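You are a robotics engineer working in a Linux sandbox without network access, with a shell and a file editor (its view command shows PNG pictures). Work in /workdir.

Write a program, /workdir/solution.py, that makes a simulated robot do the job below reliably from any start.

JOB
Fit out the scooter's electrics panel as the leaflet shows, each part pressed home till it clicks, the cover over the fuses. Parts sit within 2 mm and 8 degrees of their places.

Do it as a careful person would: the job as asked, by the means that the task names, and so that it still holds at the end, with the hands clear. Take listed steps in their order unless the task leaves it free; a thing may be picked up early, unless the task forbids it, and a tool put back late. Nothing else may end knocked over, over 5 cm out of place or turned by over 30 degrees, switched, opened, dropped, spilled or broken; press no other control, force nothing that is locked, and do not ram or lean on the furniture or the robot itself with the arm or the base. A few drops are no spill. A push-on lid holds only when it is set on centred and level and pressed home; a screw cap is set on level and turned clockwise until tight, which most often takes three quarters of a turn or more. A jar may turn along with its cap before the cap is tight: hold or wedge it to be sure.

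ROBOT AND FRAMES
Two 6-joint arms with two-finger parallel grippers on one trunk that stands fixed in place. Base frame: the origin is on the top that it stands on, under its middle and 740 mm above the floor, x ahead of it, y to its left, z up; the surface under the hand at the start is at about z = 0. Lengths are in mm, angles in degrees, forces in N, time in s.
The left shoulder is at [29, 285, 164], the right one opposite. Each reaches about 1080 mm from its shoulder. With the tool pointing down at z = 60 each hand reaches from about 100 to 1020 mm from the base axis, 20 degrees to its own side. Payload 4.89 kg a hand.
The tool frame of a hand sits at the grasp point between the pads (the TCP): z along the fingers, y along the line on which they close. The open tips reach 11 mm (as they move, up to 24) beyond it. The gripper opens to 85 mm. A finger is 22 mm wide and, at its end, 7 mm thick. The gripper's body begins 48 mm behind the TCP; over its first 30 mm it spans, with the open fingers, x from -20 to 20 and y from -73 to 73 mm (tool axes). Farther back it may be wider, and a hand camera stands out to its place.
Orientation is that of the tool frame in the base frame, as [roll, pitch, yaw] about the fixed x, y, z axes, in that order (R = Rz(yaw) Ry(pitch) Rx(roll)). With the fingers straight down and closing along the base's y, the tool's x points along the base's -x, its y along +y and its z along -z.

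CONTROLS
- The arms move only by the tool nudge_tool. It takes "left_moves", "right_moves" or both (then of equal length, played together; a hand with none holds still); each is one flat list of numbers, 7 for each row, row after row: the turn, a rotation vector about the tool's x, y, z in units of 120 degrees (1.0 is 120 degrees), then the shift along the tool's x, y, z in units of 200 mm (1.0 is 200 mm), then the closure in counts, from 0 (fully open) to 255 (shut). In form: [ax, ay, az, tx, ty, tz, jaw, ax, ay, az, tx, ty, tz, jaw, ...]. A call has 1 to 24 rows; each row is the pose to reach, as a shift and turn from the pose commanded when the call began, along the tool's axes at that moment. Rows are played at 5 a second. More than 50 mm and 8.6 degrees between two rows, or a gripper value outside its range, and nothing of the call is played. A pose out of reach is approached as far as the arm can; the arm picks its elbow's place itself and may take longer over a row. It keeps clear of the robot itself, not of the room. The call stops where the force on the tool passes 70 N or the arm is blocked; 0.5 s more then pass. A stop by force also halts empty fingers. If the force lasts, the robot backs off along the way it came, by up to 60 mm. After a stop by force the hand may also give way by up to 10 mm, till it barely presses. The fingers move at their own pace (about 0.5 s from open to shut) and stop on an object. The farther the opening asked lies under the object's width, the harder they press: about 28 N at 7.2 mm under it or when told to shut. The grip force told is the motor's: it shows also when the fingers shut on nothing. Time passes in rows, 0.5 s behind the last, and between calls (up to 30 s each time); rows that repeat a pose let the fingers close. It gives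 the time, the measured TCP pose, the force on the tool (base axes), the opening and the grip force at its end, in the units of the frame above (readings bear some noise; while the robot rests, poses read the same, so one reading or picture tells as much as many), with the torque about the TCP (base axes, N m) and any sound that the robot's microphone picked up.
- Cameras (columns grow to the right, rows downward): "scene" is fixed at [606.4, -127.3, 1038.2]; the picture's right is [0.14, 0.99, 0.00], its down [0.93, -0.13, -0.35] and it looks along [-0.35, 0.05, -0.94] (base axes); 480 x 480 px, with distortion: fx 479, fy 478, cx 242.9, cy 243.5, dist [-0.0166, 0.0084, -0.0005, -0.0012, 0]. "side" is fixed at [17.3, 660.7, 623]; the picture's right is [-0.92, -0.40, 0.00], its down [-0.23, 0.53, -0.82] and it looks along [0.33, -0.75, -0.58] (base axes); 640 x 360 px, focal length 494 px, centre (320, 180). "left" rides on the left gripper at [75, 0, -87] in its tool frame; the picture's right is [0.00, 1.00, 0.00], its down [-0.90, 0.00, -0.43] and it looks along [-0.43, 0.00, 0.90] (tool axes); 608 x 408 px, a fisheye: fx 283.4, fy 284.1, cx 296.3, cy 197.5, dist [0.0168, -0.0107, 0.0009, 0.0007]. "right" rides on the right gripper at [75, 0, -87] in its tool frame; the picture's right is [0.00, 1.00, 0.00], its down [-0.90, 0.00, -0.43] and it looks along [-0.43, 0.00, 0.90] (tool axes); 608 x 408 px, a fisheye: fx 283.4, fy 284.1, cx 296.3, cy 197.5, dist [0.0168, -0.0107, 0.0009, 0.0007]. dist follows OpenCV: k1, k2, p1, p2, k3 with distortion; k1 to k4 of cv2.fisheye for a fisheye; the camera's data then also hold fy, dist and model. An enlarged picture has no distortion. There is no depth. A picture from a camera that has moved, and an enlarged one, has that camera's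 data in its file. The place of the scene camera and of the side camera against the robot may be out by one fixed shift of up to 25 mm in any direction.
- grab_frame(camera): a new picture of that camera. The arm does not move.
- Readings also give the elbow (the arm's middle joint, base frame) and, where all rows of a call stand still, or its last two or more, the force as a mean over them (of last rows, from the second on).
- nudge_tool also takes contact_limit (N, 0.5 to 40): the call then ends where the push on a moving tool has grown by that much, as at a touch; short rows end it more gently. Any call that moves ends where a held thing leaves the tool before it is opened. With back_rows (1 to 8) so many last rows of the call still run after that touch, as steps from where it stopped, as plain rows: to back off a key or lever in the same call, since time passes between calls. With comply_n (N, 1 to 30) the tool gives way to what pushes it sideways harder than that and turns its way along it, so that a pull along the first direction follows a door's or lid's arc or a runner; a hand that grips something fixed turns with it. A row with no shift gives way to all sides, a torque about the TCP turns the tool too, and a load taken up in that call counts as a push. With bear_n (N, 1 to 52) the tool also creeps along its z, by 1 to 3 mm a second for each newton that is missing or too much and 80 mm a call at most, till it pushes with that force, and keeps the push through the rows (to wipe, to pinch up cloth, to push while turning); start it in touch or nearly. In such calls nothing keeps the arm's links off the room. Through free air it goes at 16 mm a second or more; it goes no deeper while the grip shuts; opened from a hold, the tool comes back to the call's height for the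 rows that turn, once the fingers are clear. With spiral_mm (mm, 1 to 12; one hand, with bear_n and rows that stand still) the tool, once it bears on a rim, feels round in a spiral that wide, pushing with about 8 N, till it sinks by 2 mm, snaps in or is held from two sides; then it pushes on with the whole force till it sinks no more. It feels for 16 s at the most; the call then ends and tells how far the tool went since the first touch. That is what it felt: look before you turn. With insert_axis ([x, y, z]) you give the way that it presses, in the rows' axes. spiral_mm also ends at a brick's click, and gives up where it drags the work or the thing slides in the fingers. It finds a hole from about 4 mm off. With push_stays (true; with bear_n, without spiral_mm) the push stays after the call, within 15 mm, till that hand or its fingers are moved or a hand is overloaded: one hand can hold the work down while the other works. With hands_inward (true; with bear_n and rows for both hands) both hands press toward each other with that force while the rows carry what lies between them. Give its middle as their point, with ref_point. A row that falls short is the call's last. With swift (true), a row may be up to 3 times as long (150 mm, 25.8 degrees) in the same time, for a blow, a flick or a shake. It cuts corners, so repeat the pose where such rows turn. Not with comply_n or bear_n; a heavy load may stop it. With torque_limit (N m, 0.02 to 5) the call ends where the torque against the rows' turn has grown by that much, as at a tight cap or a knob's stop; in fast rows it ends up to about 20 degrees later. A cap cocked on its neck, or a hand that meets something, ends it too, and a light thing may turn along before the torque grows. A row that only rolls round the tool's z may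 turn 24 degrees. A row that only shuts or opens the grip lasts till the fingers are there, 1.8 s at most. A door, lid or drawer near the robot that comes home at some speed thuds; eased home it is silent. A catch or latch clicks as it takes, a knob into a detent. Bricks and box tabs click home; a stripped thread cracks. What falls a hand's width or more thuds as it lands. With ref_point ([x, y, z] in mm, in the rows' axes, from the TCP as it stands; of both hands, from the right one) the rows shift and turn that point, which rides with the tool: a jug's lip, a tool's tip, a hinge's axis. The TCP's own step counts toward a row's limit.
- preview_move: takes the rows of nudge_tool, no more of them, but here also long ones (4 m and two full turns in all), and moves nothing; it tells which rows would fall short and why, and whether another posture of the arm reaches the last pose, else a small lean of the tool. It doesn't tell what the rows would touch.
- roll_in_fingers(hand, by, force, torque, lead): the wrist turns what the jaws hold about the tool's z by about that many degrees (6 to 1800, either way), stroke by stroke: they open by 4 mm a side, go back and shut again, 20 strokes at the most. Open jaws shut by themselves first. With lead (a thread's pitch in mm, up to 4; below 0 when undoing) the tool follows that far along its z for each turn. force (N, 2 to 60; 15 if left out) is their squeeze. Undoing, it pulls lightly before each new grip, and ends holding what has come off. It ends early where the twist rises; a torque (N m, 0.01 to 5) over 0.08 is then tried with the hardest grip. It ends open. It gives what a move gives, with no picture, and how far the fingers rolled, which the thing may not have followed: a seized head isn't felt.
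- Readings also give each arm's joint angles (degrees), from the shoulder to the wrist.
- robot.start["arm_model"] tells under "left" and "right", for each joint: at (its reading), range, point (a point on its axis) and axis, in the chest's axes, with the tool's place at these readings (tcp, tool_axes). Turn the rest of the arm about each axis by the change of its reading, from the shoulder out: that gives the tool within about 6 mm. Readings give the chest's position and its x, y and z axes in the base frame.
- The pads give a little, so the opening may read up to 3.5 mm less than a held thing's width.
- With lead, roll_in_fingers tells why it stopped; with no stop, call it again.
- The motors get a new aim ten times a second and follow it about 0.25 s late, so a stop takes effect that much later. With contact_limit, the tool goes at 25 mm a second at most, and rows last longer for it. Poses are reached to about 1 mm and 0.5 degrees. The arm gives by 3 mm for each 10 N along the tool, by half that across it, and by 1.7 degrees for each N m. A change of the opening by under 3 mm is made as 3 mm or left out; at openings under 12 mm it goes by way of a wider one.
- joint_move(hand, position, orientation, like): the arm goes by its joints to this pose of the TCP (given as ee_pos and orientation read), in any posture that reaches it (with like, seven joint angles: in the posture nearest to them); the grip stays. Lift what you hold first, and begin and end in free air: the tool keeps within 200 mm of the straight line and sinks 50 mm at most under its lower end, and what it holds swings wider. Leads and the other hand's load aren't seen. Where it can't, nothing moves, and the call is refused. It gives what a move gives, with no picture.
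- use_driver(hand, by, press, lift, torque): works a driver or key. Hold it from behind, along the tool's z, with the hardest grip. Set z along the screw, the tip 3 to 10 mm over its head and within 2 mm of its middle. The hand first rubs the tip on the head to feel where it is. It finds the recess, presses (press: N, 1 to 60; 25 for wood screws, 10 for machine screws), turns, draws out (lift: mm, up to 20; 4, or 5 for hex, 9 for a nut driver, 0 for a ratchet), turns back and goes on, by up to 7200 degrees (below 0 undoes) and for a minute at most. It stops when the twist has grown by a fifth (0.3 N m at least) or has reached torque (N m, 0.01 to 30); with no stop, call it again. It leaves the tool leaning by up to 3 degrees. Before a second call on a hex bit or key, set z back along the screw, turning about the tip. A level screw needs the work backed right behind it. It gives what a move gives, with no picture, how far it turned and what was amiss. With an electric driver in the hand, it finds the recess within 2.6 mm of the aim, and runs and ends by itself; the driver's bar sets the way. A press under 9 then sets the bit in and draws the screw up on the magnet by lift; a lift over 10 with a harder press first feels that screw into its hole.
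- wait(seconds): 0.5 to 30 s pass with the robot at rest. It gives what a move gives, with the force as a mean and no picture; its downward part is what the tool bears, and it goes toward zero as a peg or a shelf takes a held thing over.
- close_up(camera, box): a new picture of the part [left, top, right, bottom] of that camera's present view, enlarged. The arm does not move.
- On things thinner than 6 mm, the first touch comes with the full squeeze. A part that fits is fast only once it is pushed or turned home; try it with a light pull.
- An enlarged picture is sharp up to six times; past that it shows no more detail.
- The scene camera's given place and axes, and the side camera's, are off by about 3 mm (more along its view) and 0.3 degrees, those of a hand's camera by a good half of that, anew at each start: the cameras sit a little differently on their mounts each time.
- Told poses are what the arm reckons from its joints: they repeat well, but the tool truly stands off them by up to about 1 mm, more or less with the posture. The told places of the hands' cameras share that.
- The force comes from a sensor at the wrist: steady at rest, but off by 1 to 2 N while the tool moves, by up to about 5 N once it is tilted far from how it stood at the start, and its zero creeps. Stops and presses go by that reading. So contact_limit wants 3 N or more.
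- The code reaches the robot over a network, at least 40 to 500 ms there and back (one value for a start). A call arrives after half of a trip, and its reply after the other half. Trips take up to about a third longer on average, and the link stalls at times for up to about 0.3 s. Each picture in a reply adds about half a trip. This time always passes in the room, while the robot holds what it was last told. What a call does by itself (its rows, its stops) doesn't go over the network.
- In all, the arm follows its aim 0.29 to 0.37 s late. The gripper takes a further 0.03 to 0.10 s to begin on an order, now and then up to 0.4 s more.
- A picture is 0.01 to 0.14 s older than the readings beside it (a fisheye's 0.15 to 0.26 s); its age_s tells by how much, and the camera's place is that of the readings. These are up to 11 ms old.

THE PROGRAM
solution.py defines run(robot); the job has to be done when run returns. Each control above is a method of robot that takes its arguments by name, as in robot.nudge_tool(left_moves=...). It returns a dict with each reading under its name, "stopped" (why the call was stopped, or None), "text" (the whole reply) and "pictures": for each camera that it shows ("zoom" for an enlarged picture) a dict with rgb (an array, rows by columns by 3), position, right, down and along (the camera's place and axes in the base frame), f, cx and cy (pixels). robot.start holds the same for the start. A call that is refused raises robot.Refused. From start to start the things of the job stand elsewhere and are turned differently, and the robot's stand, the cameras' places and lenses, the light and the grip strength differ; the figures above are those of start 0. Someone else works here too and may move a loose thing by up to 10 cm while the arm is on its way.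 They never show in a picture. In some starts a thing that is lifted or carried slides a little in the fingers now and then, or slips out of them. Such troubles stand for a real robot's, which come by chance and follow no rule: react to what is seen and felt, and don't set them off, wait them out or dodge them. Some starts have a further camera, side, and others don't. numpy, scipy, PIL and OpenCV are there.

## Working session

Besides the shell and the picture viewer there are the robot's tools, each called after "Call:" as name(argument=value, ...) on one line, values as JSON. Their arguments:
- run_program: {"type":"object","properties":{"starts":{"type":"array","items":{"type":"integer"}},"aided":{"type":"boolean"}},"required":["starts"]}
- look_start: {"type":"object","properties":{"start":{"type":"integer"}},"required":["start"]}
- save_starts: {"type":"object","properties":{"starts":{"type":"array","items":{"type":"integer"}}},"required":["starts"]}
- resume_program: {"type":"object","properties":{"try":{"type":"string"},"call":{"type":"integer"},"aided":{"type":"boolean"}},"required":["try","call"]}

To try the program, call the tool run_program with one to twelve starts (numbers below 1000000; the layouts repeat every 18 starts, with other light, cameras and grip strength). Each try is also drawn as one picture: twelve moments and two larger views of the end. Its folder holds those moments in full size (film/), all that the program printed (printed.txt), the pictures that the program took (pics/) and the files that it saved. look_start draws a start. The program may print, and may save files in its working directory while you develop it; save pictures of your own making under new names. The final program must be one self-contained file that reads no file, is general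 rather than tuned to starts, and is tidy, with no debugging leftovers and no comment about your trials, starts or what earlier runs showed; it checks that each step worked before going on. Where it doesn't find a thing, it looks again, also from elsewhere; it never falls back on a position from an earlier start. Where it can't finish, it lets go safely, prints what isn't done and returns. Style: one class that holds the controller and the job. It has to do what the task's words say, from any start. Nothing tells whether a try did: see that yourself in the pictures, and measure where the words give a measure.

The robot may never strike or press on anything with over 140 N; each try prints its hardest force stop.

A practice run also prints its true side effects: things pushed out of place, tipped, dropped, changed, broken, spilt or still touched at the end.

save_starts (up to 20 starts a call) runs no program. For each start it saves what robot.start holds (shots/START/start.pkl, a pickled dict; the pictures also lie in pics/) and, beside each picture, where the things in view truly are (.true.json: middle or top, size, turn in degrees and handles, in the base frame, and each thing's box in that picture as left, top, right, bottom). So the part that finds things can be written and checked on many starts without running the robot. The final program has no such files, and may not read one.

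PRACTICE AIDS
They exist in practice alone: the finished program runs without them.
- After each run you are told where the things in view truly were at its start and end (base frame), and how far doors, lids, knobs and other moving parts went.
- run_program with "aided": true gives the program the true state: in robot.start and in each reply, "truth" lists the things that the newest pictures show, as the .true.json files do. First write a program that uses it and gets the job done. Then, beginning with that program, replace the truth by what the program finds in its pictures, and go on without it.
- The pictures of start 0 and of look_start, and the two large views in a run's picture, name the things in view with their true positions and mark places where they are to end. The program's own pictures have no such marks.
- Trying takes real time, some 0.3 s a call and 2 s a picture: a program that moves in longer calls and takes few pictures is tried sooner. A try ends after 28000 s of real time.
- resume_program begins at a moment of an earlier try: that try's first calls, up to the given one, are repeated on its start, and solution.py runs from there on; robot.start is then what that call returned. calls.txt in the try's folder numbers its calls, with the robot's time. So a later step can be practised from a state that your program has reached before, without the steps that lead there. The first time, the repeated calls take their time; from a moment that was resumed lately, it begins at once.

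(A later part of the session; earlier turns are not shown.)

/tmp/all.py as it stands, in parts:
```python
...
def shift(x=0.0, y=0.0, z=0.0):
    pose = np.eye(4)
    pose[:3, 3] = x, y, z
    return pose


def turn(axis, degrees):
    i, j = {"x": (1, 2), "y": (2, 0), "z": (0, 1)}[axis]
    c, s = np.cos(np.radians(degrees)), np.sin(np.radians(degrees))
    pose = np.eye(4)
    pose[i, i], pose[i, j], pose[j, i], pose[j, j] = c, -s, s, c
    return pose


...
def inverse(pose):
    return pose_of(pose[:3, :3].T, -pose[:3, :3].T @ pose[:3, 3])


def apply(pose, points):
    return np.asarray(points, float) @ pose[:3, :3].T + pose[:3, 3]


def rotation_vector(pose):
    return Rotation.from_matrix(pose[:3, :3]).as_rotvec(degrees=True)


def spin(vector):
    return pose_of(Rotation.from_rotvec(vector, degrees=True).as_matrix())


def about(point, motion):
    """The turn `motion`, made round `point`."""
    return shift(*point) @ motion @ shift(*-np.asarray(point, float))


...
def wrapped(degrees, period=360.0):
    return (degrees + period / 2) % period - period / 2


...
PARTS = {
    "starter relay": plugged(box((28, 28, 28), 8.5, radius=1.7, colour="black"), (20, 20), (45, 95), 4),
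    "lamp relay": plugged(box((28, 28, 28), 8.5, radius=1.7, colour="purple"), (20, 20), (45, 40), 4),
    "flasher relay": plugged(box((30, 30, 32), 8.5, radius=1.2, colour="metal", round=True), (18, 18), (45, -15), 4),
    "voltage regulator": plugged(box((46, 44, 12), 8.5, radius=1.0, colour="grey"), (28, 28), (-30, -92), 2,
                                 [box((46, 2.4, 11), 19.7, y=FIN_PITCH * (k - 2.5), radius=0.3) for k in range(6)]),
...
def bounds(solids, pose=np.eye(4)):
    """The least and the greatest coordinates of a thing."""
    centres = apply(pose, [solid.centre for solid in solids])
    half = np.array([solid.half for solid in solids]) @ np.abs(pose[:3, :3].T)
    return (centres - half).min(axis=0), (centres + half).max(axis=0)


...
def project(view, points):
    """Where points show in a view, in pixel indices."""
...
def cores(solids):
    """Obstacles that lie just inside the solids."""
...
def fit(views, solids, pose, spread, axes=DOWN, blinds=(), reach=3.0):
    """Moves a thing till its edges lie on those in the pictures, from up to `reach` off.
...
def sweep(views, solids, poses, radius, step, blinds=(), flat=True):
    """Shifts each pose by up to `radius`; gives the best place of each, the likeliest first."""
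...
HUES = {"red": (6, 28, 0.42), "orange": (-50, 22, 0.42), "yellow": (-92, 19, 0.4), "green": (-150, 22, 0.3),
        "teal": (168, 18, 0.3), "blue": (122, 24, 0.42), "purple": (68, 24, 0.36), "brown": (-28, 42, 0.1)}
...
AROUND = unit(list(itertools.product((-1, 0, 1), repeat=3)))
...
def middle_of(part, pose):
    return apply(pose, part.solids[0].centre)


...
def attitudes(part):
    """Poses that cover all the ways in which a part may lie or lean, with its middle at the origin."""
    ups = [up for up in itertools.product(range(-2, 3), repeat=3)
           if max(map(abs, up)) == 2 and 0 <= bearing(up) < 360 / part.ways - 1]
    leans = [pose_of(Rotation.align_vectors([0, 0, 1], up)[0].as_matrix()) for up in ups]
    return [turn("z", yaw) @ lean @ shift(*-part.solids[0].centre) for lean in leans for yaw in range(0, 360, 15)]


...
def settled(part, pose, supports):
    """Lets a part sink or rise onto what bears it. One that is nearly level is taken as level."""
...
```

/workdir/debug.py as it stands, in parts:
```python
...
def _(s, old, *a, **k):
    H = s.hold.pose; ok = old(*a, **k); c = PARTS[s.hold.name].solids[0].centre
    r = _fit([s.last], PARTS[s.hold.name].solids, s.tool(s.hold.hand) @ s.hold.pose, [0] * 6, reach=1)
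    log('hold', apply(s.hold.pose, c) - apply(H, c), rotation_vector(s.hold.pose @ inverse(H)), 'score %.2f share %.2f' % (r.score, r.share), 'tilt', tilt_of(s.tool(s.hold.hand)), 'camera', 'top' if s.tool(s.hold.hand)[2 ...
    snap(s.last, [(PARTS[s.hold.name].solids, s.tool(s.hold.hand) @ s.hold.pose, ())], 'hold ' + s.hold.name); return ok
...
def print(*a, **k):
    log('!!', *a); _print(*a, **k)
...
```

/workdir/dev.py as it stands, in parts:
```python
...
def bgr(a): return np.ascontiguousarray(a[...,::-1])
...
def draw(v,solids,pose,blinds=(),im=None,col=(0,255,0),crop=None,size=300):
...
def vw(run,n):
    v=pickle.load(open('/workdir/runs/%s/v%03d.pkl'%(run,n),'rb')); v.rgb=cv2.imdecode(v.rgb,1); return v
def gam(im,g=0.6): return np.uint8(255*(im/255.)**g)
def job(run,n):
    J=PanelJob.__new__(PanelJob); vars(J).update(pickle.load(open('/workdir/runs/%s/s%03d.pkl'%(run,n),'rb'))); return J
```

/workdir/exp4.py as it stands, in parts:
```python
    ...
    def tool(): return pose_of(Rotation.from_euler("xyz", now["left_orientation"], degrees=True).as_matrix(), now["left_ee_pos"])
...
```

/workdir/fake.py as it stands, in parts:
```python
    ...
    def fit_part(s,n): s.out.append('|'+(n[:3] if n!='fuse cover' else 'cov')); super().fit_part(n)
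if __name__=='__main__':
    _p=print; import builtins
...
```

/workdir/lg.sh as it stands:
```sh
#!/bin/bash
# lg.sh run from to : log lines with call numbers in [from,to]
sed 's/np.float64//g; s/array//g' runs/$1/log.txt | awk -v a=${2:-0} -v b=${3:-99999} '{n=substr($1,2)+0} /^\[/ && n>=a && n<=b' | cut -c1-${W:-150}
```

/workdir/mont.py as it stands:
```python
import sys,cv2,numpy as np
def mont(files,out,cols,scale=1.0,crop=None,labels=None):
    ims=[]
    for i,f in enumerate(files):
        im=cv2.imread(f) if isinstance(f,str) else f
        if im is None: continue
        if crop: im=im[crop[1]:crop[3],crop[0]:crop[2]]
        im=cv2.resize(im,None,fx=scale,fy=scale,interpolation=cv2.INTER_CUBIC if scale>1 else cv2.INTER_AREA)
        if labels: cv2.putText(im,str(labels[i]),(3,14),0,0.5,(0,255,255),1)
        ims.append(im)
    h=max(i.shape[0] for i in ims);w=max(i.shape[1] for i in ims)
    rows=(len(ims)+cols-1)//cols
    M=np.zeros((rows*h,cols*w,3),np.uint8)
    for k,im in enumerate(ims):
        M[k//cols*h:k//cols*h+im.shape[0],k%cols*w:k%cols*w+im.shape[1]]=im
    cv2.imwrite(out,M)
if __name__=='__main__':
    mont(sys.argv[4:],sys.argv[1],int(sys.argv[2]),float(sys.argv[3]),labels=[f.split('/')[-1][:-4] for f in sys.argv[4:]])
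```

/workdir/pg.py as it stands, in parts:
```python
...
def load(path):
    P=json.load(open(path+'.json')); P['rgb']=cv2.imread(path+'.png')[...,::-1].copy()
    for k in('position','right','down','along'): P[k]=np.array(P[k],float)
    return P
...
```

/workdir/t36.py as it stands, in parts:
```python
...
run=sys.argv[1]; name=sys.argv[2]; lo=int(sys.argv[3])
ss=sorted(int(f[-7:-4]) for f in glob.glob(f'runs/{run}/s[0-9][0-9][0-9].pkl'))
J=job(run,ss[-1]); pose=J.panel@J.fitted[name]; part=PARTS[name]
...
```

```bash
cd /workdir && W=180 ./lg.sh 019_start201 120 378 | grep -v "heard: snap\|identify False\|inspected" | cut -c1-140 | awk 'NR<48 || /PLAN|!!|SEAT|PRESSED.*True|track|hold/' | head -110
```

```text
[120 267] hold [-0.9 -0.16 1.05] [0.02 0.4 -0.01] score 0.87 share 0.62 tilt 15 camera top
[122 277] hold [0.16 -0.04 1.83] [0.03 -0.01 -0.03] score 0.85 share 0.62 tilt 15 camera top
[124 282]  reply stopped in row 12 (left hand): the force on the tool changed by as much as was asked; the commanded pose now lies on the ro
[126 286] laid lamp relay [325. 422.5 14.]
[128 287] identify True [325. 400.] 24 [('lamp relay', 0.93)] (([325.6, 422.7, 14.]), -0.0, 1.0)
[128 287] PLAN lamp relay ('left', 'direct', 'tilt', 45, 'camera', 'top', 'w', 28.0, 'slack', 13, 0.9) 0.5s
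[131 296] track [325.07 422.66 14.] moved [0.52 0.01] score 0.78 edges 0.74 up [-0. 1. -0.]
[135 304] shut 28.0 40.3 F [0.5 0.4 3.5]
[137 305] hold [-0.08 -0.09 0.04] [0.02 0.48 -0.03] score 0.90 share 0.63 tilt 45 camera top
[140 315] hold [-0.43 0.19 -0.1] [0.03 -0. -0.03] score 0.84 share 0.64 tilt 45 camera low
[141 315] panel off [-0.46 1.01 -0.34] 0.22
[144 322] press to [355.29 157.67 58.91] F [0.8 0.7 3.]
[145 323]  [355.2 157.3 64.9] F [0. 0.9 6.6] op 28.0
[146 325]  [355. 157.2 63.2] F [-0.6 2.2 14.] op 28.0
[147 327]  [355. 157.3 60.3] F [-0.1 -1.6 13.2] op 28.0
[148 328]  [355.1 157.3 60.3] F [0.5 0.7 6.9] op 28.0
[148 328] PRESSED lamp relay True
[151 332] SEAT lamp relay True score 0.91 share 0.81 off [0.29 -1.19 0.15]
[153 337] identify True [189. 303.] 26 [('flasher relay', 0.9), ('diode pack', 0.64)] (([213.4, 308.4, 15.]), 0.0, 1.0)
[153 337] PLAN flasher relay ('left', 'relay', 'tilt', 45, 'camera', 'top', 'w', 30.0, 'slack', 13, 4.4) 3.5s
[155 346] track [212.71 308.68 15.] moved [0.74 0.2] score 0.91 edges 0.84 up [-0.01 1. 0.]
[161 357] shut 30.0 40.8 F [-0.4 -1.5 1.7]
[163 359] hold [-0.68 0.24 -0.39] [0.32 -0.11 0.05] score 0.84 share 0.73 tilt 45 camera top
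[165 368] hold [-1.13 -0.13 1.28] [0.23 0.37 -0.02] score 0.85 share 0.73 tilt 45 camera top
[167 374]  reply stopped in row 13 (left hand): the force on the tool changed by as much as was asked; the commanded pose now lies on the ro
[169 378] laid flasher relay [325. 375.5 15.]
[171 381] identify True [325. 400.] 26 [('flasher relay', 0.72), ('voltage regulator', 0.34)] (([329.8, 374. , 15.]), -0.0, 1.0)
[171 381] PLAN flasher relay ('left', 'direct', 'tilt', 45, 'camera', 'top', 'w', 30.0, 'slack', 13, 0.9) 0.5s
[173 389] track [330.11 374.36 15.] moved [0.47 0.14] score 0.77 edges 0.69 up [0.85 0.53 -0.]
[177 397] shut 29.5 40.1 F [-0.4 0.3 -3.]
[179 398] hold [-2.1 -0.68 3.9] [-0.03 0.88 -0.1] score 0.59 share 0.67 tilt 45 camera top
[182 407] hold [0.46 0.6 -1.21] [0.39 -0.32 0.41] score 0.64 share 0.67 tilt 46 camera low
[183 407] panel off [-0.94 0.59 -0.38] 0.25
[186 414] press to [362.58 103.32 60.06] F [0.8 -0.1 3.3]
[187 416]  [362.2 103.4 68.1] F [-0.7 1.3 14.8] op 29.3
[188 418]  [362.3 103.3 68.1] F [-2.5 2.9 28.4] op 29.3
[189 419]  [362.1 103.6 68.2] F [1.9 -0.1 7.1] op 29.3
[189 419] PRESSED flasher relay False
[192 422] hold [0.84 0.65 -1.2] [1. 0.64 1.04] score 0.69 share 0.67 tilt 46 camera low
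[193 422] panel off [-1.05 0.46 -0.32] 0.26
[194 426] press to [363.32 105.44 59.73] F [0.4 -0.4 3.8]
[195 428]  [363.5 105.5 68.] F [-0.4 1. 14.2] op 29.3
[196 429]  [363.7 105.3 68.] F [-2.5 3.2 27.8] op 29.3
[197 431]  [363.6 105.6 68.] F [-0.2 -2.9 10.3] op 29.3
[197 431] PRESSED flasher relay False
[200 433] hold [-1.32 -0.16 3.39] [1.67 0.42 1.6] score 0.70 share 0.68 tilt 46 camera low
[201 433] panel off [-0.94 0.35 -0.23] 0.24
[209 446] hold [1.16 0.01 -2.87] [0.08 -0.25 0.13] score 0.71 share 0.65 tilt 47 camera low
[219 461] hold [-0.85 -0.28 2.66] [0.3 0.22 0.26] score 0.69 share 0.67 tilt 47 camera low
[229 475] hold [0.25 0.27 -2.51] [0. -0.76 0.06] score 0.71 share 0.66 tilt 47 camera low
[238 488] hold [0.32 0.04 -0.11] [-0.25 0.12 -0.23] score 0.68 share 0.67 tilt 46 camera low
[248 503] hold [-1.2 -0.1 3.07] [0.8 0.1 0.76] score 0.72 share 0.67 tilt 46 camera low
[256 514] hold [0.98 -0.01 -2.83] [0.04 -0.07 0.11] score 0.69 share 0.66 tilt 46 camera low
[266 529] hold [-0.09 -0.31 -0.64] [-0.24 -0.1 -0.21] score 0.68 share 0.65 tilt 46 camera low
[275 542] hold [-0.17 0.3 0.25] [0.29 0.04 0.3] score 0.71 share 0.66 tilt 46 camera low
[285 556] hold [-0.6 -0.05 2.9] [0.46 0.5 0.41] score 0.69 share 0.67 tilt 46 camera low
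[295 571] hold [0.42 -0. 0.04] [0.05 0.03 0.04] score 0.73 share 0.68 tilt 46 camera low
[305 585] hold [-0.46 -0.16 -0.09] [0.4 -0.42 0.36] score 0.68 share 0.66 tilt 47 camera low
[315 600] hold [0.8 0.45 -2.9] [0.38 0.16 0.42] score 0.71 share 0.67 tilt 46 camera low
[325 615] hold [0.36 0.19 -0.08] [0.39 0.06 0.43] score 0.70 share 0.68 tilt 46 camera low
[333 626] hold [-0.67 0.01 2.58] [0.21 0.17 0.16] score 0.68 share 0.69 tilt 46 camera low
[342 641] !! flasher relay: it does not click home
[345 656] hold [-0.37 -0.69 0.8] [0.96 -0.16 0.93] score 0.70 share 0.68 tilt 47 camera low
[351 667] PLAN flasher relay ('left', 'direct', 'tilt', 0, 'camera', 'low', 'w', 30.0, 'slack', 13, 0.0) 0.5s
[353 674] track [350.29 404.52 -0.] moved [0.37 0.53] score 0.66 edges 0.54 up [-0. -0. 1.]
[361 686] hold [-0.46 -0.34 0.73] [0.02 -1.13 -0.1] score 0.69 share 0.54 tilt 0 camera low
[363 691] hold [0.3 0.26 0.05] [-0.02 -0.25 -0.46] score 0.82 share 0.55 tilt 1 camera top
[370 704] PRESSED flasher relay True
[373 707] SEAT flasher relay True score 0.86 share 0.97 off [-0.52 -0.86 -0.95]
[376 715] PLAN voltage regulator ('right', 'direct', 'tilt', 0, 'camera', 'low', 'w', 46.0, 'slack', 13, 0.0) 0.7s
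[378 722] track FAILED
[378 722] !! voltage regulator: it is not where it was
```

```bash
cd /workdir && cd runs/019_start201 && python ../../mont.py /tmp/m.png 4 0.6 d153* d155* d163* d165* d171* d173* d179* d182* d192* d200* d345* d353*
```

```text
(no output)
```

View /tmp/m.png

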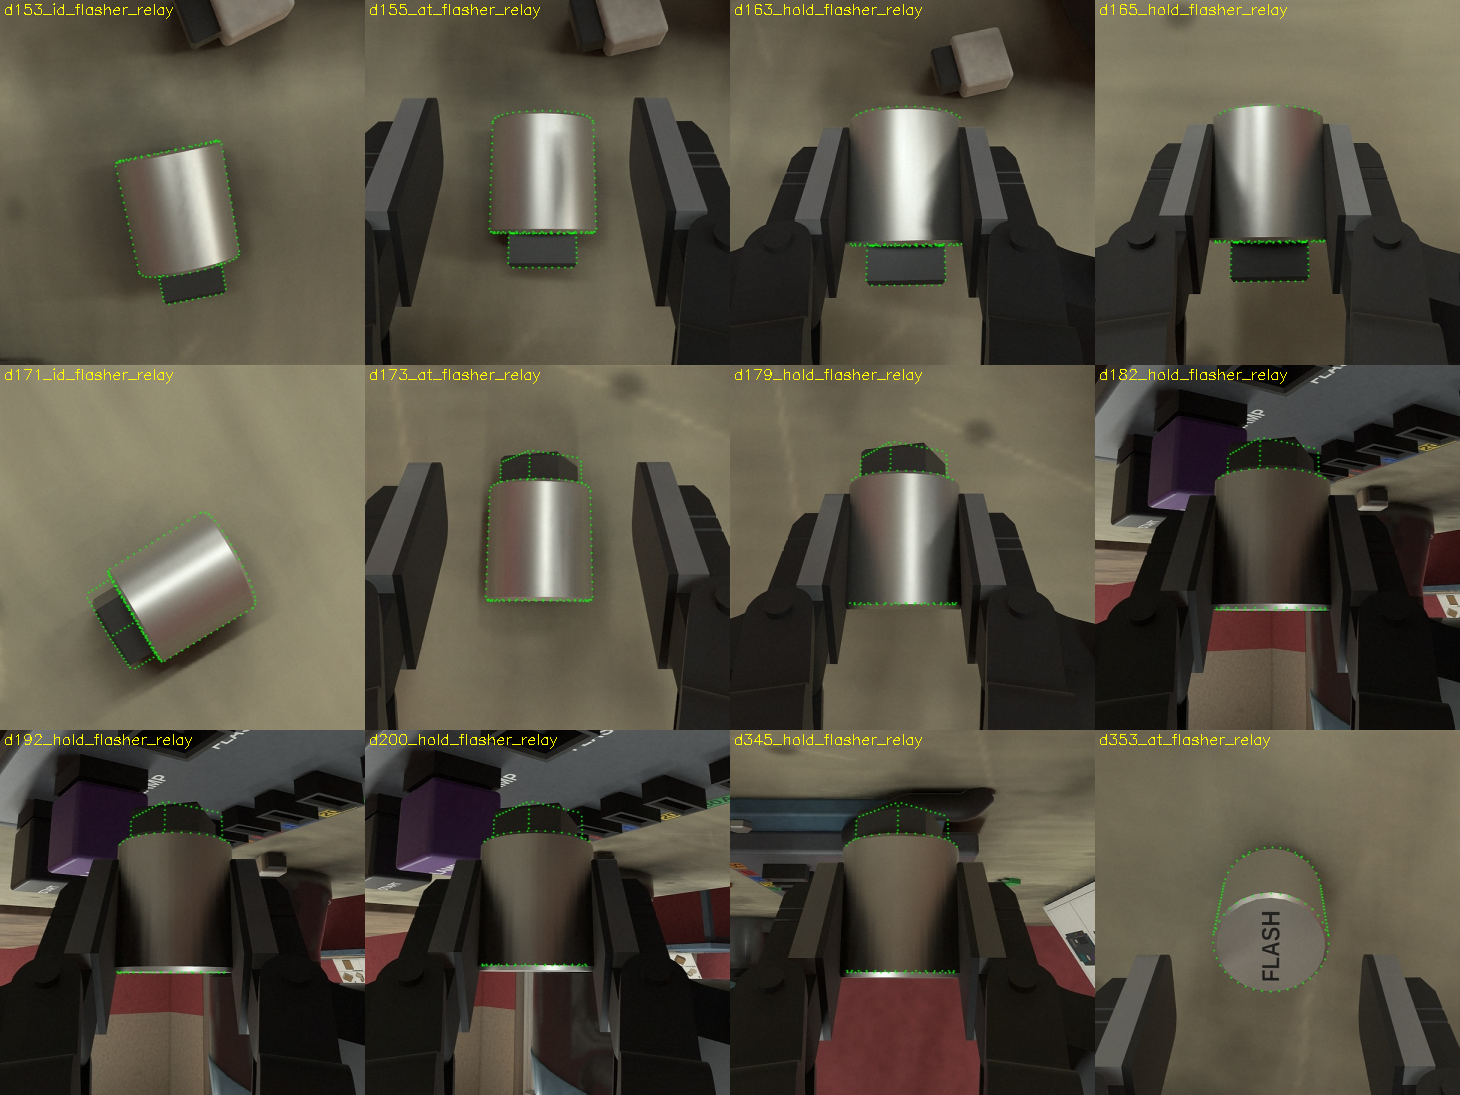

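```bash
cd /workdir && export OMP_NUM_THREADS=1 && cat > t38.py <<'EOF'
from dev import *
import re,os
part=PARTS['flasher relay']
def plug_scores(view,pose):
    blinds=[(pose@place,half,-1.0) for place,half,_ in cores(part.solids[:1])]
    rolls=range(-45,45,5)
    found=[fit([view],part.solids[1:],pose@turn('z',r),[0.4,0.4,0.4,0,0,2.5],pose,blinds,reach=1.0) for r in rolls]
    return rolls,found
ims=[];rows=[]
for d in sorted(glob.glob('runs/01[5689]*')):
    run=d[5:]; ss=sorted(int(f[-7:-4]) for f in glob.glob(d+'/s[0-9][0-9][0-9].pkl')); seen=set()
    for f in sorted(glob.glob(d+'/d*_hold_flasher*')+glob.glob(d+'/d*_at_flasher*')):
        n=int(re.findall(r'/d(\d+)_',f)[0]); kind='hold' if '_hold_' in f else 'at'
        try:
            v=vw(run,n)
            if kind=='hold':
                s=min([k for k in ss if k>=n] or [0]); J=job(run,s)
                if s!=n: continue
                pose=v.tool@J.hold.pose
            else:
                continue
        except Exception as e: continue
        rolls,found=plug_scores(v,pose); k=int(np.argmax([r.score for r in found])); b=found[k]
        print(run,n,kind,'best',round(wrapped(rotation_vector(inverse(pose)@b.pose)[2],90),1),'share %.2f'%b.share,' '.join('%2d'%(100*r.score) for r in found))
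        im=draw(v,part.solids,b.pose,crop=30,size=200); cv2.putText(im,'%s %d'%(run[-3:],n),(3,15),0,0.5,(0,255,255),1); ims.append(im)
while len(ims)%8: ims.append(ims[0]*0)
cv2.imwrite('/tmp/m.png',gam(np.vstack([np.hstack(ims[i:i+8]) for i in range(0,len(ims),8)]),0.7))
EOF
python t38.py
```

```text
015_start100 109 hold best -45.0 share 0.00  0  0  0  0  0  0  0  0  0  0  0  0  0  0  0  0  0  0
015_start101 114 hold best 0.3 share 1.00 25 25 23 23 21 25 25 70 87 90 87 80 28 28 30 27 28 26
015_start101 131 hold best -0.1 share 1.00 19 20 19 18 20 21 25 59 82 86 84 79 24 22 23 19 19 20
015_start101 149 hold best 0.0 share 1.00 19 18 17 18 22 20 27 77 83 85 84 75 25 25 24 17 20 15
015_start101 167 hold best -0.2 share 0.33 16 16 12 10 20 19 26 58 84 93 80 55 30 21 20 17 21 16
015_start102 101 hold best 45.0 share 0.00  0  0  0  0  0  0  0  0  0  0  0  0  0  0  0  0  0  0
015_start103 117 hold best 0.0 share 0.35 29 31 33 34 35 37 44 85 92 92 91 83 48 35 31 31 30 29
015_start103 256 hold best 0.1 share 0.35  9 10  9 13 10 12 11 10 12 15 10 10 11 14 13 11 12 11
015_start103 279 hold best -0.1 share 0.42 21 25 25 16 20 27 32 51 83 87 80 49 28 24 21 21 21 19
015_start104 212 hold best -5.2 share 0.19 23 19 17 45 51 52 50 63 67 63 47 51 40 20 28 17  0  0
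015_start107 101 hold best 45.0 share 0.00  0  0  0  0  0  0  0  0  0  0  0  0  0  0  0  0  0  0
016_start111 143 hold best -4.1 share 0.18 44 56 35 43 49 50 52 52 70 65 57 15 20 13  0 44 52 54
016_start111 165 hold best -0.2 share 0.32 18 19 18 20 24 28 36 76 90 91 85 65 30 25 22 18 19 17
016_start113 138 hold best 3.1 share 0.34 21 23 20 23 26 27 30 51 87 93 95 83 40 34 26 24 21 20
016_start115 100 hold best 0.2 share 0.84 18 18 22 20 21 24 26 65 81 90 87 69 27 24 24 17 22 22
016_start115 118 hold best -0.1 share 0.42 19 19 26 29 29 24 31 57 88 93 85 46 29 26 22 23 21 20
016_start116 115 hold best 0.0 share 1.00 23 24 24 24 28 24 27 73 87 89 87 75 27 24 25 25 25 22
016_start116 134 hold best -0.0 share 0.42 18 19 24 29 27 25 33 44 86 91 85 45 31 26 25 21 23 19
016_start117 148 hold best 0.1 share 0.19 40 55 69 47 41 41 44 43 70 73 62 30  5  5  0  4 32 40
016_start117 167 hold best 0.1 share 0.37  7 20 14 13 11 19 25 45 87 92 87 48 25 22 20 12 18 11
016_start119 117 hold best -0.1 share 1.00 18 19 21 21 22 20 23 76 87 89 88 81 24 21 22 23 22 22
016_start119 136 hold best -0.3 share 0.42 11 10 12 14 16 20 28 49 81 85 79 52 28 20 22 21 19 14
016_start122 114 hold best -0.1 share 0.18 15  0  0  9  7  7 33 40 58 66 66 62 45 46 47 45 30 10
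016_start122 133 hold best 0.0 share 0.42 19 20 24 26 27 21 28 69 87 92 86 46 28 23 21 20 19 18
016_start123 98 hold best 45.0 share 0.00  0  0  0  0  0  0  0  0  0  0  0  0  0  0  0  0  0  0
018_start126 179 hold best -45.0 share 0.00  0  0  0  0  0  0  0  0  0  0  0  0  0  0  0  0  0  0
018_start127 114 hold best 45.0 share 0.00  0  0  0  0  0  0  0  0  0  0  0  0  0  0  0  0  0  0
018_start128 105 hold best -0.1 share 0.32 17 17 20 17 20 23 20 70 92 98 85 70 25 20 21 15 17 17
018_start130 97 hold best -0.0 share 0.32 21 20 21 23 23 25 35 82 88 97 90 82 32 25 22 21 20 18
018_start132 107 hold best 0.1 share 0.26 13 16 12 10 19 19 15 24 84 95 86 26 18 10 15 10 11 15
018_start132 125 hold best 0.2 share 0.42 20 26 23 23 23 26 29 51 78 84 79 52 32 24 20 22 18 17
018_start136 98 hold best 45.0 share 0.00  0  0  0  0  0  0  0  0  0  0  0  0  0  0  0  0  0  0
018_start138 101 hold best -45.0 share 0.00  0  0  0  0  0  0  0  0  0  0  0  0  0  0  0  0  0  0
018_start142 107 hold best -0.1 share 0.32 21 20 21 23 24 27 35 86 95 97 90 80 32 24 22 22 21 21
019_start200 101 hold best 0.2 share 0.29 21 26 24 27 27 25 29 26 87 94 86 67 31 28 28 23 23 28
019_start201 163 hold best 0.1 share 0.52 33 32 32 34 36 37 49 59 86 91 90 85 55 40 37 36 35 35
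019_start201 179 hold best -39.7 share 0.44 69 76 73 63 44 33 29 31 29 35 37 26 21 27 26 29 28 49
019_start201 361 hold best -45.0 share 0.00  0  0  0  0  0  0  0  0  0  0  0  0  0  0  0  0  0  0
019_start205 138 hold best 0.1 share 1.00 13 11 14 15 17 18 22 70 82 84 81 73 22 18 17 15 17 13
019_start205 154 hold best 0.5 share 0.42 24 27 23 26 26 27 32 48 76 85 81 65 36 25 24 22 20 23
019_start208 98 hold best -45.0 share 0.00  0  0  0  0  0  0  0  0  0  0  0  0  0  0  0  0  0  0
019_start208 127 hold best 45.0 share 0.00  0  0  0  0  0  0  0  0  0  0  0  0  0  0  0  0  0  0
019_start210 110 hold best -45.0 share 0.00  0  0  0  0  0  0  0  0  0  0  0  0  0  0  0  0  0  0
019_start214 117 hold best -0.1 share 0.32 27 25 25 26 28 31 41 81 87 91 83 75 38 31 29 25 26 24
```

View /tmp/m.png

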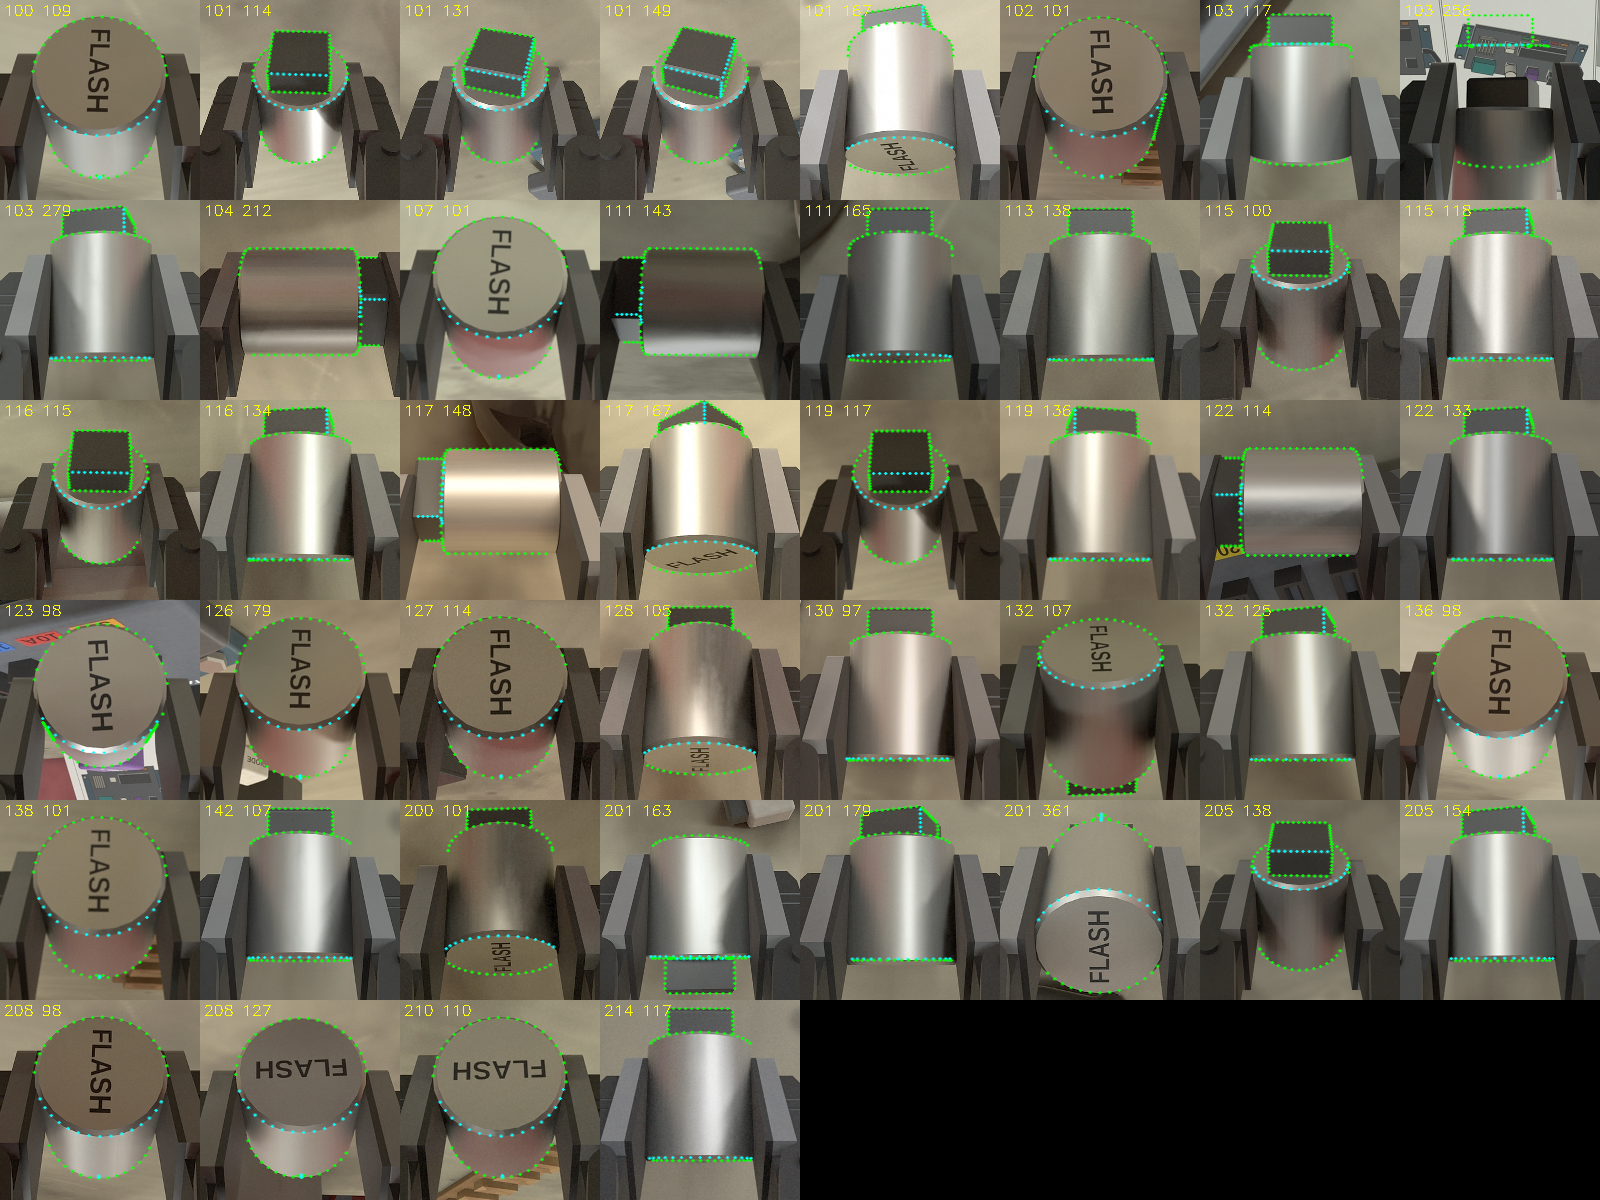

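```bash
cd /workdir && export OMP_NUM_THREADS=1 && cat > t39.py <<'EOF'
from dev import *
def samples():
    for f in sorted(glob.glob('runs/0[12]*/p[0-9]*.pkl')):
        if 'poses' in f: continue
        d=pickle.load(open(f,'rb'))
        for v in d['views']: v.rgb=cv2.imdecode(v.rgb,1)
        yield f[5:-4],Record(**d)
if __name__=='__main__':
  ims=[]
  for f,d in samples():
    part=PARTS[d.name]
    if part.solids[0].colour in HUES or not d.truth: continue
    c=np.array(d.truth[0]['centre'],float); print(f,d.name,'asked',d.point.round(),'true',c,d.truth[0]['tilt'],'dist',(c-d.point).round(),len(d.views))
    if np.linalg.norm(c-d.point)<70:
        row=[]
        for v in d.views:
            im=cv2.resize(bgr(v.rgb),(260,260)); k=260/v.rgb.shape[1]
            cv2.circle(im,tuple(np.int32(project(v,d.point)*k)),3,(0,0,255),-1); cv2.circle(im,tuple(np.int32(project(v,c)*k)),3,(0,255,0),-1); row.append(im)
        while len(row)<3: row.append(row[0]*0)
        im=np.hstack(row); cv2.putText(im,f[9:],(3,15),0,0.5,(0,255,255),1); ims.append(im)
  while len(ims)%2: ims.append(ims[0]*0)
  cv2.imwrite('/tmp/m.png',gam(np.vstack([np.hstack(ims[i:i+2]) for i in range(0,len(ims),2)]),0.7))
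EOF
python t39.py
```

```text
019_start200/p1027 fuse cover asked [233. 181.  12.] true [231. 183.  12.] 180 dist [-2.  2.  0.] 3
019_start200/p142 voltage regulator asked [274.  30.   6.] true [295.  34.  40.] 0 dist [21.  4. 34.] 3
019_start200/p151 voltage regulator asked [414. 199.  30.] true [295.  34.  40.] 0 dist [-119. -165.   10.] 3
019_start200/p158 voltage regulator asked [414. 140.  30.] true [295.  34.  40.] 0 dist [-119. -106.   10.] 3
019_start201/p078 starter relay asked [254. 170.  43.] true [246. 175.  38.] 90 dist [-8.  5. -5.] 3
019_start201/p490 diode pack asked [251.  84.  32.] true [255.  85.  35.] 103 dist [4. 1. 3.] 3
019_start205/p191 voltage regulator asked [357. -81.  30.] true [309. -32.  44.] 18 dist [-48.  49.  14.] 3
019_start205/p198 voltage regulator asked [300. 135.  30.] true [309. -32.  44.] 18 dist [   9. -167.   14.] 3
019_start205/p204 voltage regulator asked [295.  57.  30.] true [309. -32.  44.] 18 dist [ 14. -89.  14.] 3
019_start205/p212 voltage regulator asked [413.  97.  30.] true [309. -32.  44.] 18 dist [-104. -129.   14.] 3
019_start205/p220 voltage regulator asked [417.  37.  30.] true [309. -32.  44.] 18 dist [-108.  -69.   14.] 3
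019_start205/p226 voltage regulator asked [336. -30.  30.] true [309. -32.  44.] 18 dist [-27.  -2.  14.] 3
019_start205/p234 voltage regulator asked [418. -45.  38.] true [309. -32.  44.] 18 dist [-109.   13.    6.] 3
019_start205/p252 voltage regulator asked [413.  -9.  30.] true [309. -32.  44.] 18 dist [-104.  -23.   14.] 3
019_start205/p261 voltage regulator asked [307. -71.  36.] true [309. -32.  44.] 18 dist [ 2. 39.  8.] 3
019_start205/p293 voltage regulator asked [625. 261.   6.] true [309. -32.  44.] 18 dist [-316. -293.   38.] 3
019_start208/p110 flasher relay asked [409.  39.  50.] true [217. -16.  15.] 90 dist [-192.  -55.  -35.] 3
019_start208/p166 voltage regulator asked [333. -22.  35.] true [332. -30.  44.] 15 dist [-1. -8.  9.] 3
019_start210/p714 fuse cover asked [319.  71.  56.] true [359.  62.  41.] 90 dist [ 40.  -9. -15.] 3
019_start210/p720 fuse cover asked [368.  35.  36.] true [359.  62.  41.] 90 dist [-9. 27.  5.] 3
019_start210/p726 fuse cover asked [402.  97.  64.] true [359.  62.  41.] 90 dist [-43. -35. -23.] 3
019_start210/p734 fuse cover asked [369.  60.  36.] true [359.  62.  41.] 90 dist [-10.   2.   5.] 3
```

View /tmp/m.png

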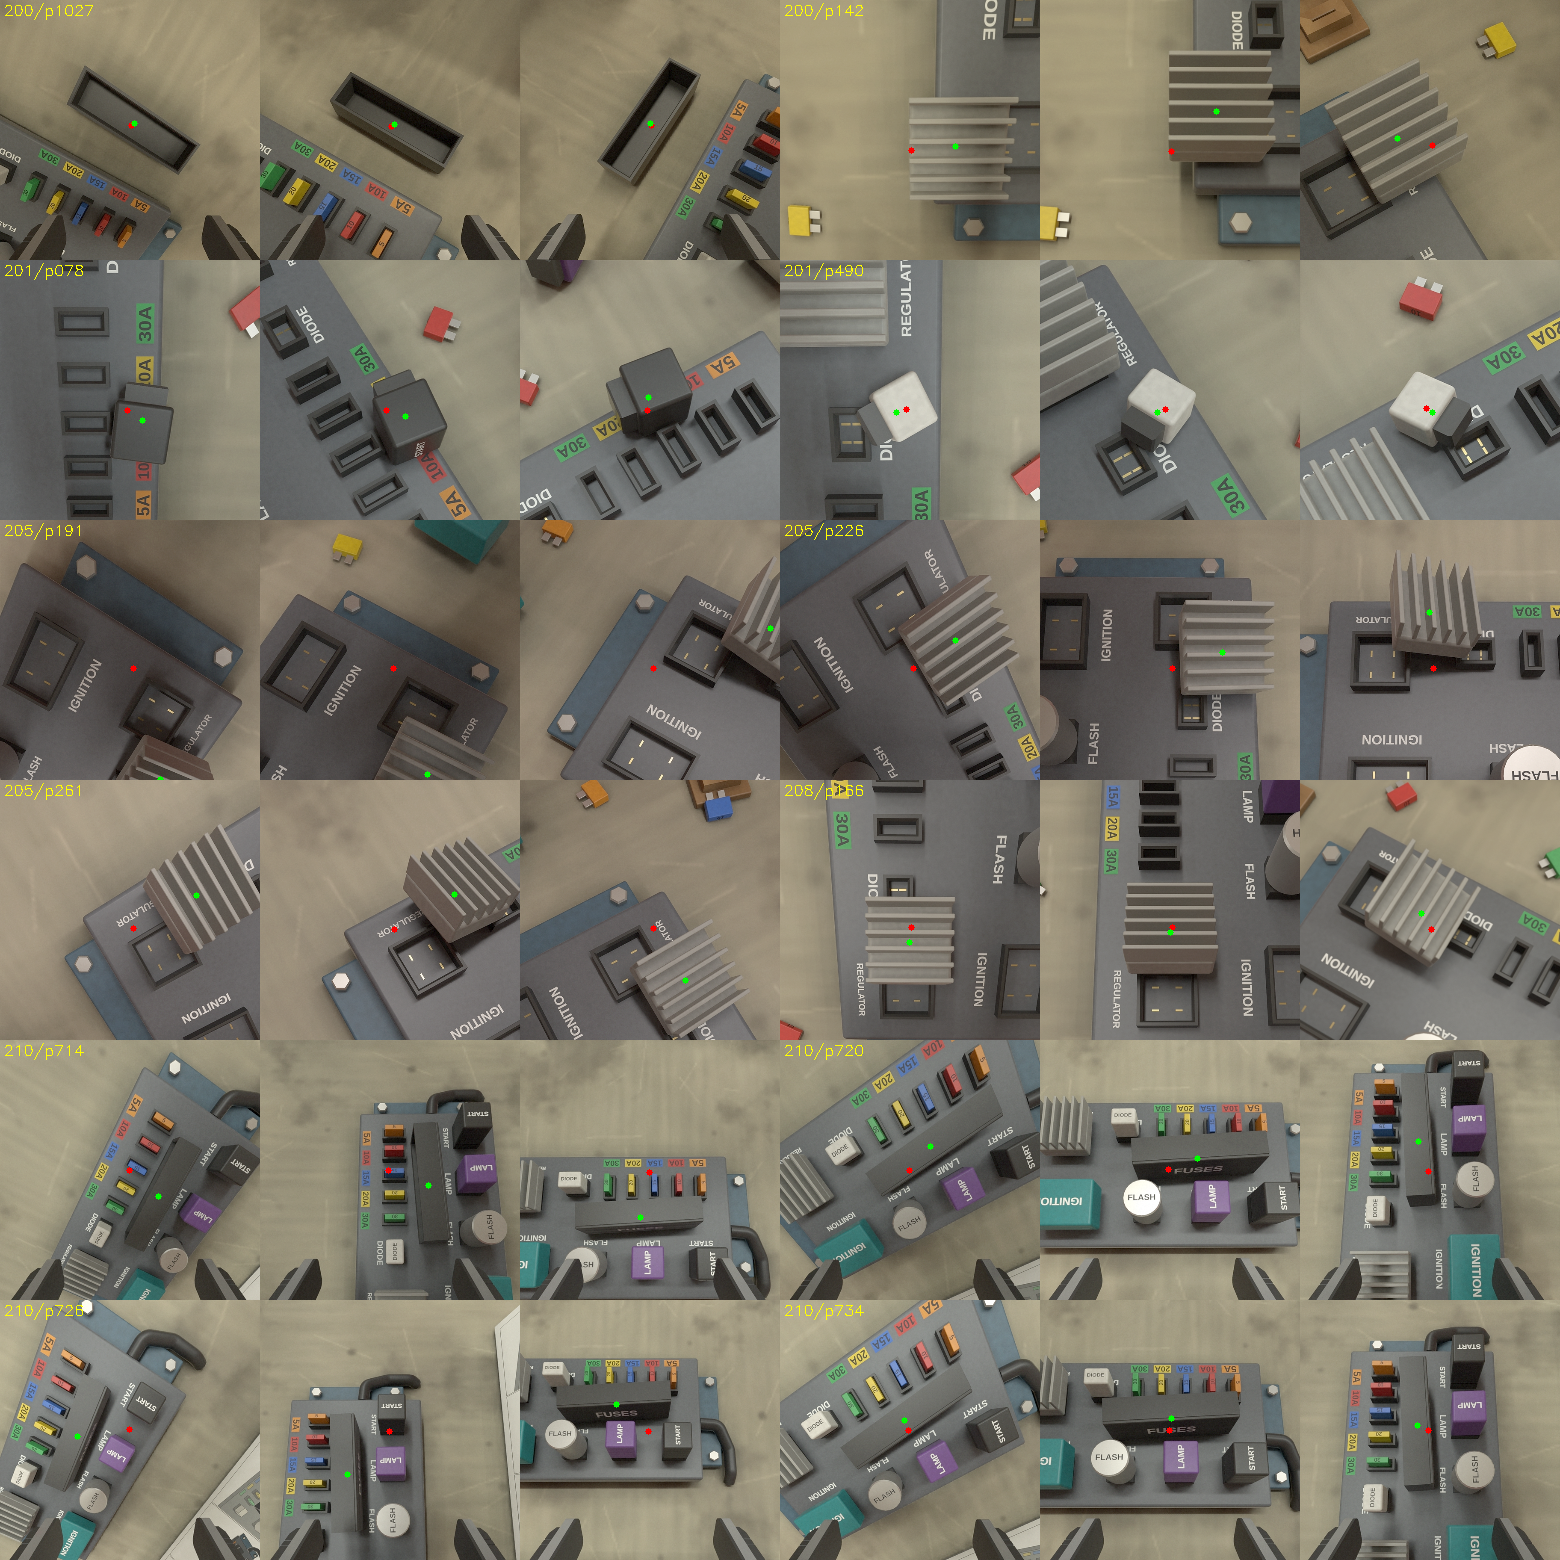

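```bash
cd /workdir && export OMP_NUM_THREADS=1 && cat ed.py && cat > t40.py <<'EOF'
from t39 import *
def pin2(views, part, point, decoys, supports, R=42, step=None, top=24):
    body, found = part.solids[0], []
    step = step or (0.6 * body.half.max() + 8) / 3.5
    point = np.array([*point[:2], max(point[2], 25)])
    poses = [shift(*point) @ attitude for attitude in attitudes(part)]
    for k, pose in enumerate(sweep(views, part.solids, poses, R, step, flat=False)[:top]):
        result = fit(views, part.solids, pose, [4, 4, 4, 12, 12, 12], reach=2 + body.half.max() / 10)
        result.pose, fall = settled(part, result.pose, supports)
        result.edges = result.score; result.k = k
        result.score -= 0.04 * max(fall - 1.5, 0) + 0.5 * max(0.6 - result.share, 0)
        found.append(result)
    return max(found, key=lambda result: result.score)
i=0
for f,d in samples():
    part=PARTS[d.name]
    if part.solids[0].colour in HUES or not d.truth: continue
    c=np.array(d.truth[0]['centre'],float)
    if np.linalg.norm(c-d.point)>60: continue
    i+=1
    if i%2!=int(sys.argv[1]): continue
    t=time.process_time(); r=pin2(d.views,part,d.point,*d.args,R=min(42,1.8*part.solids[0].half.max()),step=min(7,(0.6 * part.solids[0].half.max() + 8) / 3.5)); lo,hi=bounds(part.solids)
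    print(f,d.name,'dist %.0f'%np.linalg.norm(c-d.point),'err',(apply(r.pose,(lo+hi)/2)-c).round(1),'score %.2f rank %d share %.2f'%(r.score,r.k,r.share),'%.0fs'%(time.process_time()-t),flush=True)
EOF
python t40.py 0 > o1.txt & python t40.py 1 > o2.txt; wait; cat o1.txt o2.txt
```

```text
def sub(f,a,b):
    s=open(f).read(); assert a in s,(f,a); open(f,'w').write(s.replace(a,b))
def cut(f,a,b,new):
    s=open(f).read(); i=s.index(a); j=s.index(b,i) if b else len(s); open(f,'w').write(s[:i]+new+s[j:])
A,B,C,D,E_,F,G,H=['/workdir/src/'+n+'.py' for n in 'a_geometry b_camera c_fit d_plan e_grasp f_job g_look h_work'.split()]
019_start200/p142 voltage regulator dist 40 err [ 0.7 -2.9 -8.8] score 0.20 rank 5 share 0.97 42s
019_start201/p490 diode pack dist 5 err [1.1 0.1 0.9] score 0.56 rank 7 share 1.00 7s
019_start205/p261 voltage regulator dist 40 err [ 8.5 -0.5  3.9] score 0.25 rank 16 share 0.93 41s
019_start210/p714 fuse cover dist 44 err [-3.6 -2.8 17.7] score 0.25 rank 12 share 0.98 16s
019_start210/p734 fuse cover dist 11 err [-2.1 -0.1  0.2] score 0.49 rank 19 share 1.00 15s
019_start200/p1027 fuse cover dist 3 err [-1.6  1.1 -8.4] score 0.36 rank 5 share 1.00 18s
019_start201/p078 starter relay dist 11 err [0.7 0.4 0.7] score 0.56 rank 4 share 1.00 5s
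019_start205/p226 voltage regulator dist 31 err [ 2.6  1.8 -5. ] score 0.18 rank 17 share 1.00 38s
019_start208/p166 voltage regulator dist 12 err [-0.  -1.1  1.2] score 0.57 rank 1 share 1.00 44s
019_start210/p720 fuse cover dist 29 err [-2.  -0.8  0.2] score 0.49 rank 21 share 1.00 14s
```

```bash
cd /workdir && export OMP_NUM_THREADS=1 && python - <<'EOF'
s=open('t40.py').read()
a=s.index("def pin2"); b=s.index("i=0")
s=s[:a]+'''def pin2(views, part, point, decoys, supports, R=42, step=None, top=24):
    body, found = part.solids[0], []
    point = np.array([*point[:2], max(point[2], 25)])
    def polish(pose):
        result = fit(views, part.solids, pose, [4, 4, 4, 12, 12, 12], reach=2 + body.half.max() / 20)
        result.pose, fall = settled(part, result.pose, supports)
        result.edges = result.score; result.k = len(found)
        result.score -= 0.04 * max(fall - 1.5, 0) + 0.5 * max(0.6 - result.share, 0)
        return result
    poses = [shift(*point) @ attitude for attitude in attitudes(part)]
    for pose in sweep(views, part.solids, poses, R, step, flat=False)[:top]: found.append(polish(pose))
    for _ in range(2):
        for result in sorted(found, key=lambda result: -result.score)[:4]:
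            poses = [about(middle_of(part, result.pose), spin(7 * way)) @ result.pose for way in AROUND]
            for pose in sweep(views, part.solids, poses, 12, 2.5, flat=False)[:3]: found.append(polish(pose))
    return max(found, key=lambda result: result.score)
'''+s[b:]
s=s.replace("if np.linalg.norm(c-d.point)>60: continue","if (np.linalg.norm(c-d.point)>60)!=(len(sys.argv)>2): continue")
open('t40.py','w').write(s)
EOF
python t40.py 0 > o1.txt & python t40.py 1 > o2.txt; wait; cat o1.txt o2.txt
```

```text
019_start200/p142 voltage regulator dist 40 err [ 0.3 -0.1  0.1] score 0.47 rank 42 share 1.00 47s
019_start201/p490 diode pack dist 5 err [1.1 0.1 0.8] score 0.56 rank 44 share 1.00 9s
019_start205/p261 voltage regulator dist 40 err [0.8 0.  1. ] score 0.58 rank 38 share 0.99 48s
019_start210/p714 fuse cover dist 44 err [-4.8  0.7 16.1] score 0.45 rank 44 share 1.00 20s
019_start210/p734 fuse cover dist 11 err [-1.6 -0.3  0.3] score 0.55 rank 41 share 0.99 18s
019_start200/p1027 fuse cover dist 3 err [-0.1  0.7  0.2] score 0.72 rank 38 share 1.00 20s
019_start201/p078 starter relay dist 11 err [0.7 1.  0.8] score 0.55 rank 40 share 1.00 8s
019_start205/p226 voltage regulator dist 31 err [0.2 0.3 0.9] score 0.60 rank 40 share 1.00 43s
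019_start208/p166 voltage regulator dist 12 err [-0.  -1.1  1.2] score 0.57 rank 7 share 1.00 49s
019_start210/p720 fuse cover dist 29 err [-1.3 -0.7  0.3] score 0.52 rank 44 share 0.99 17s
```

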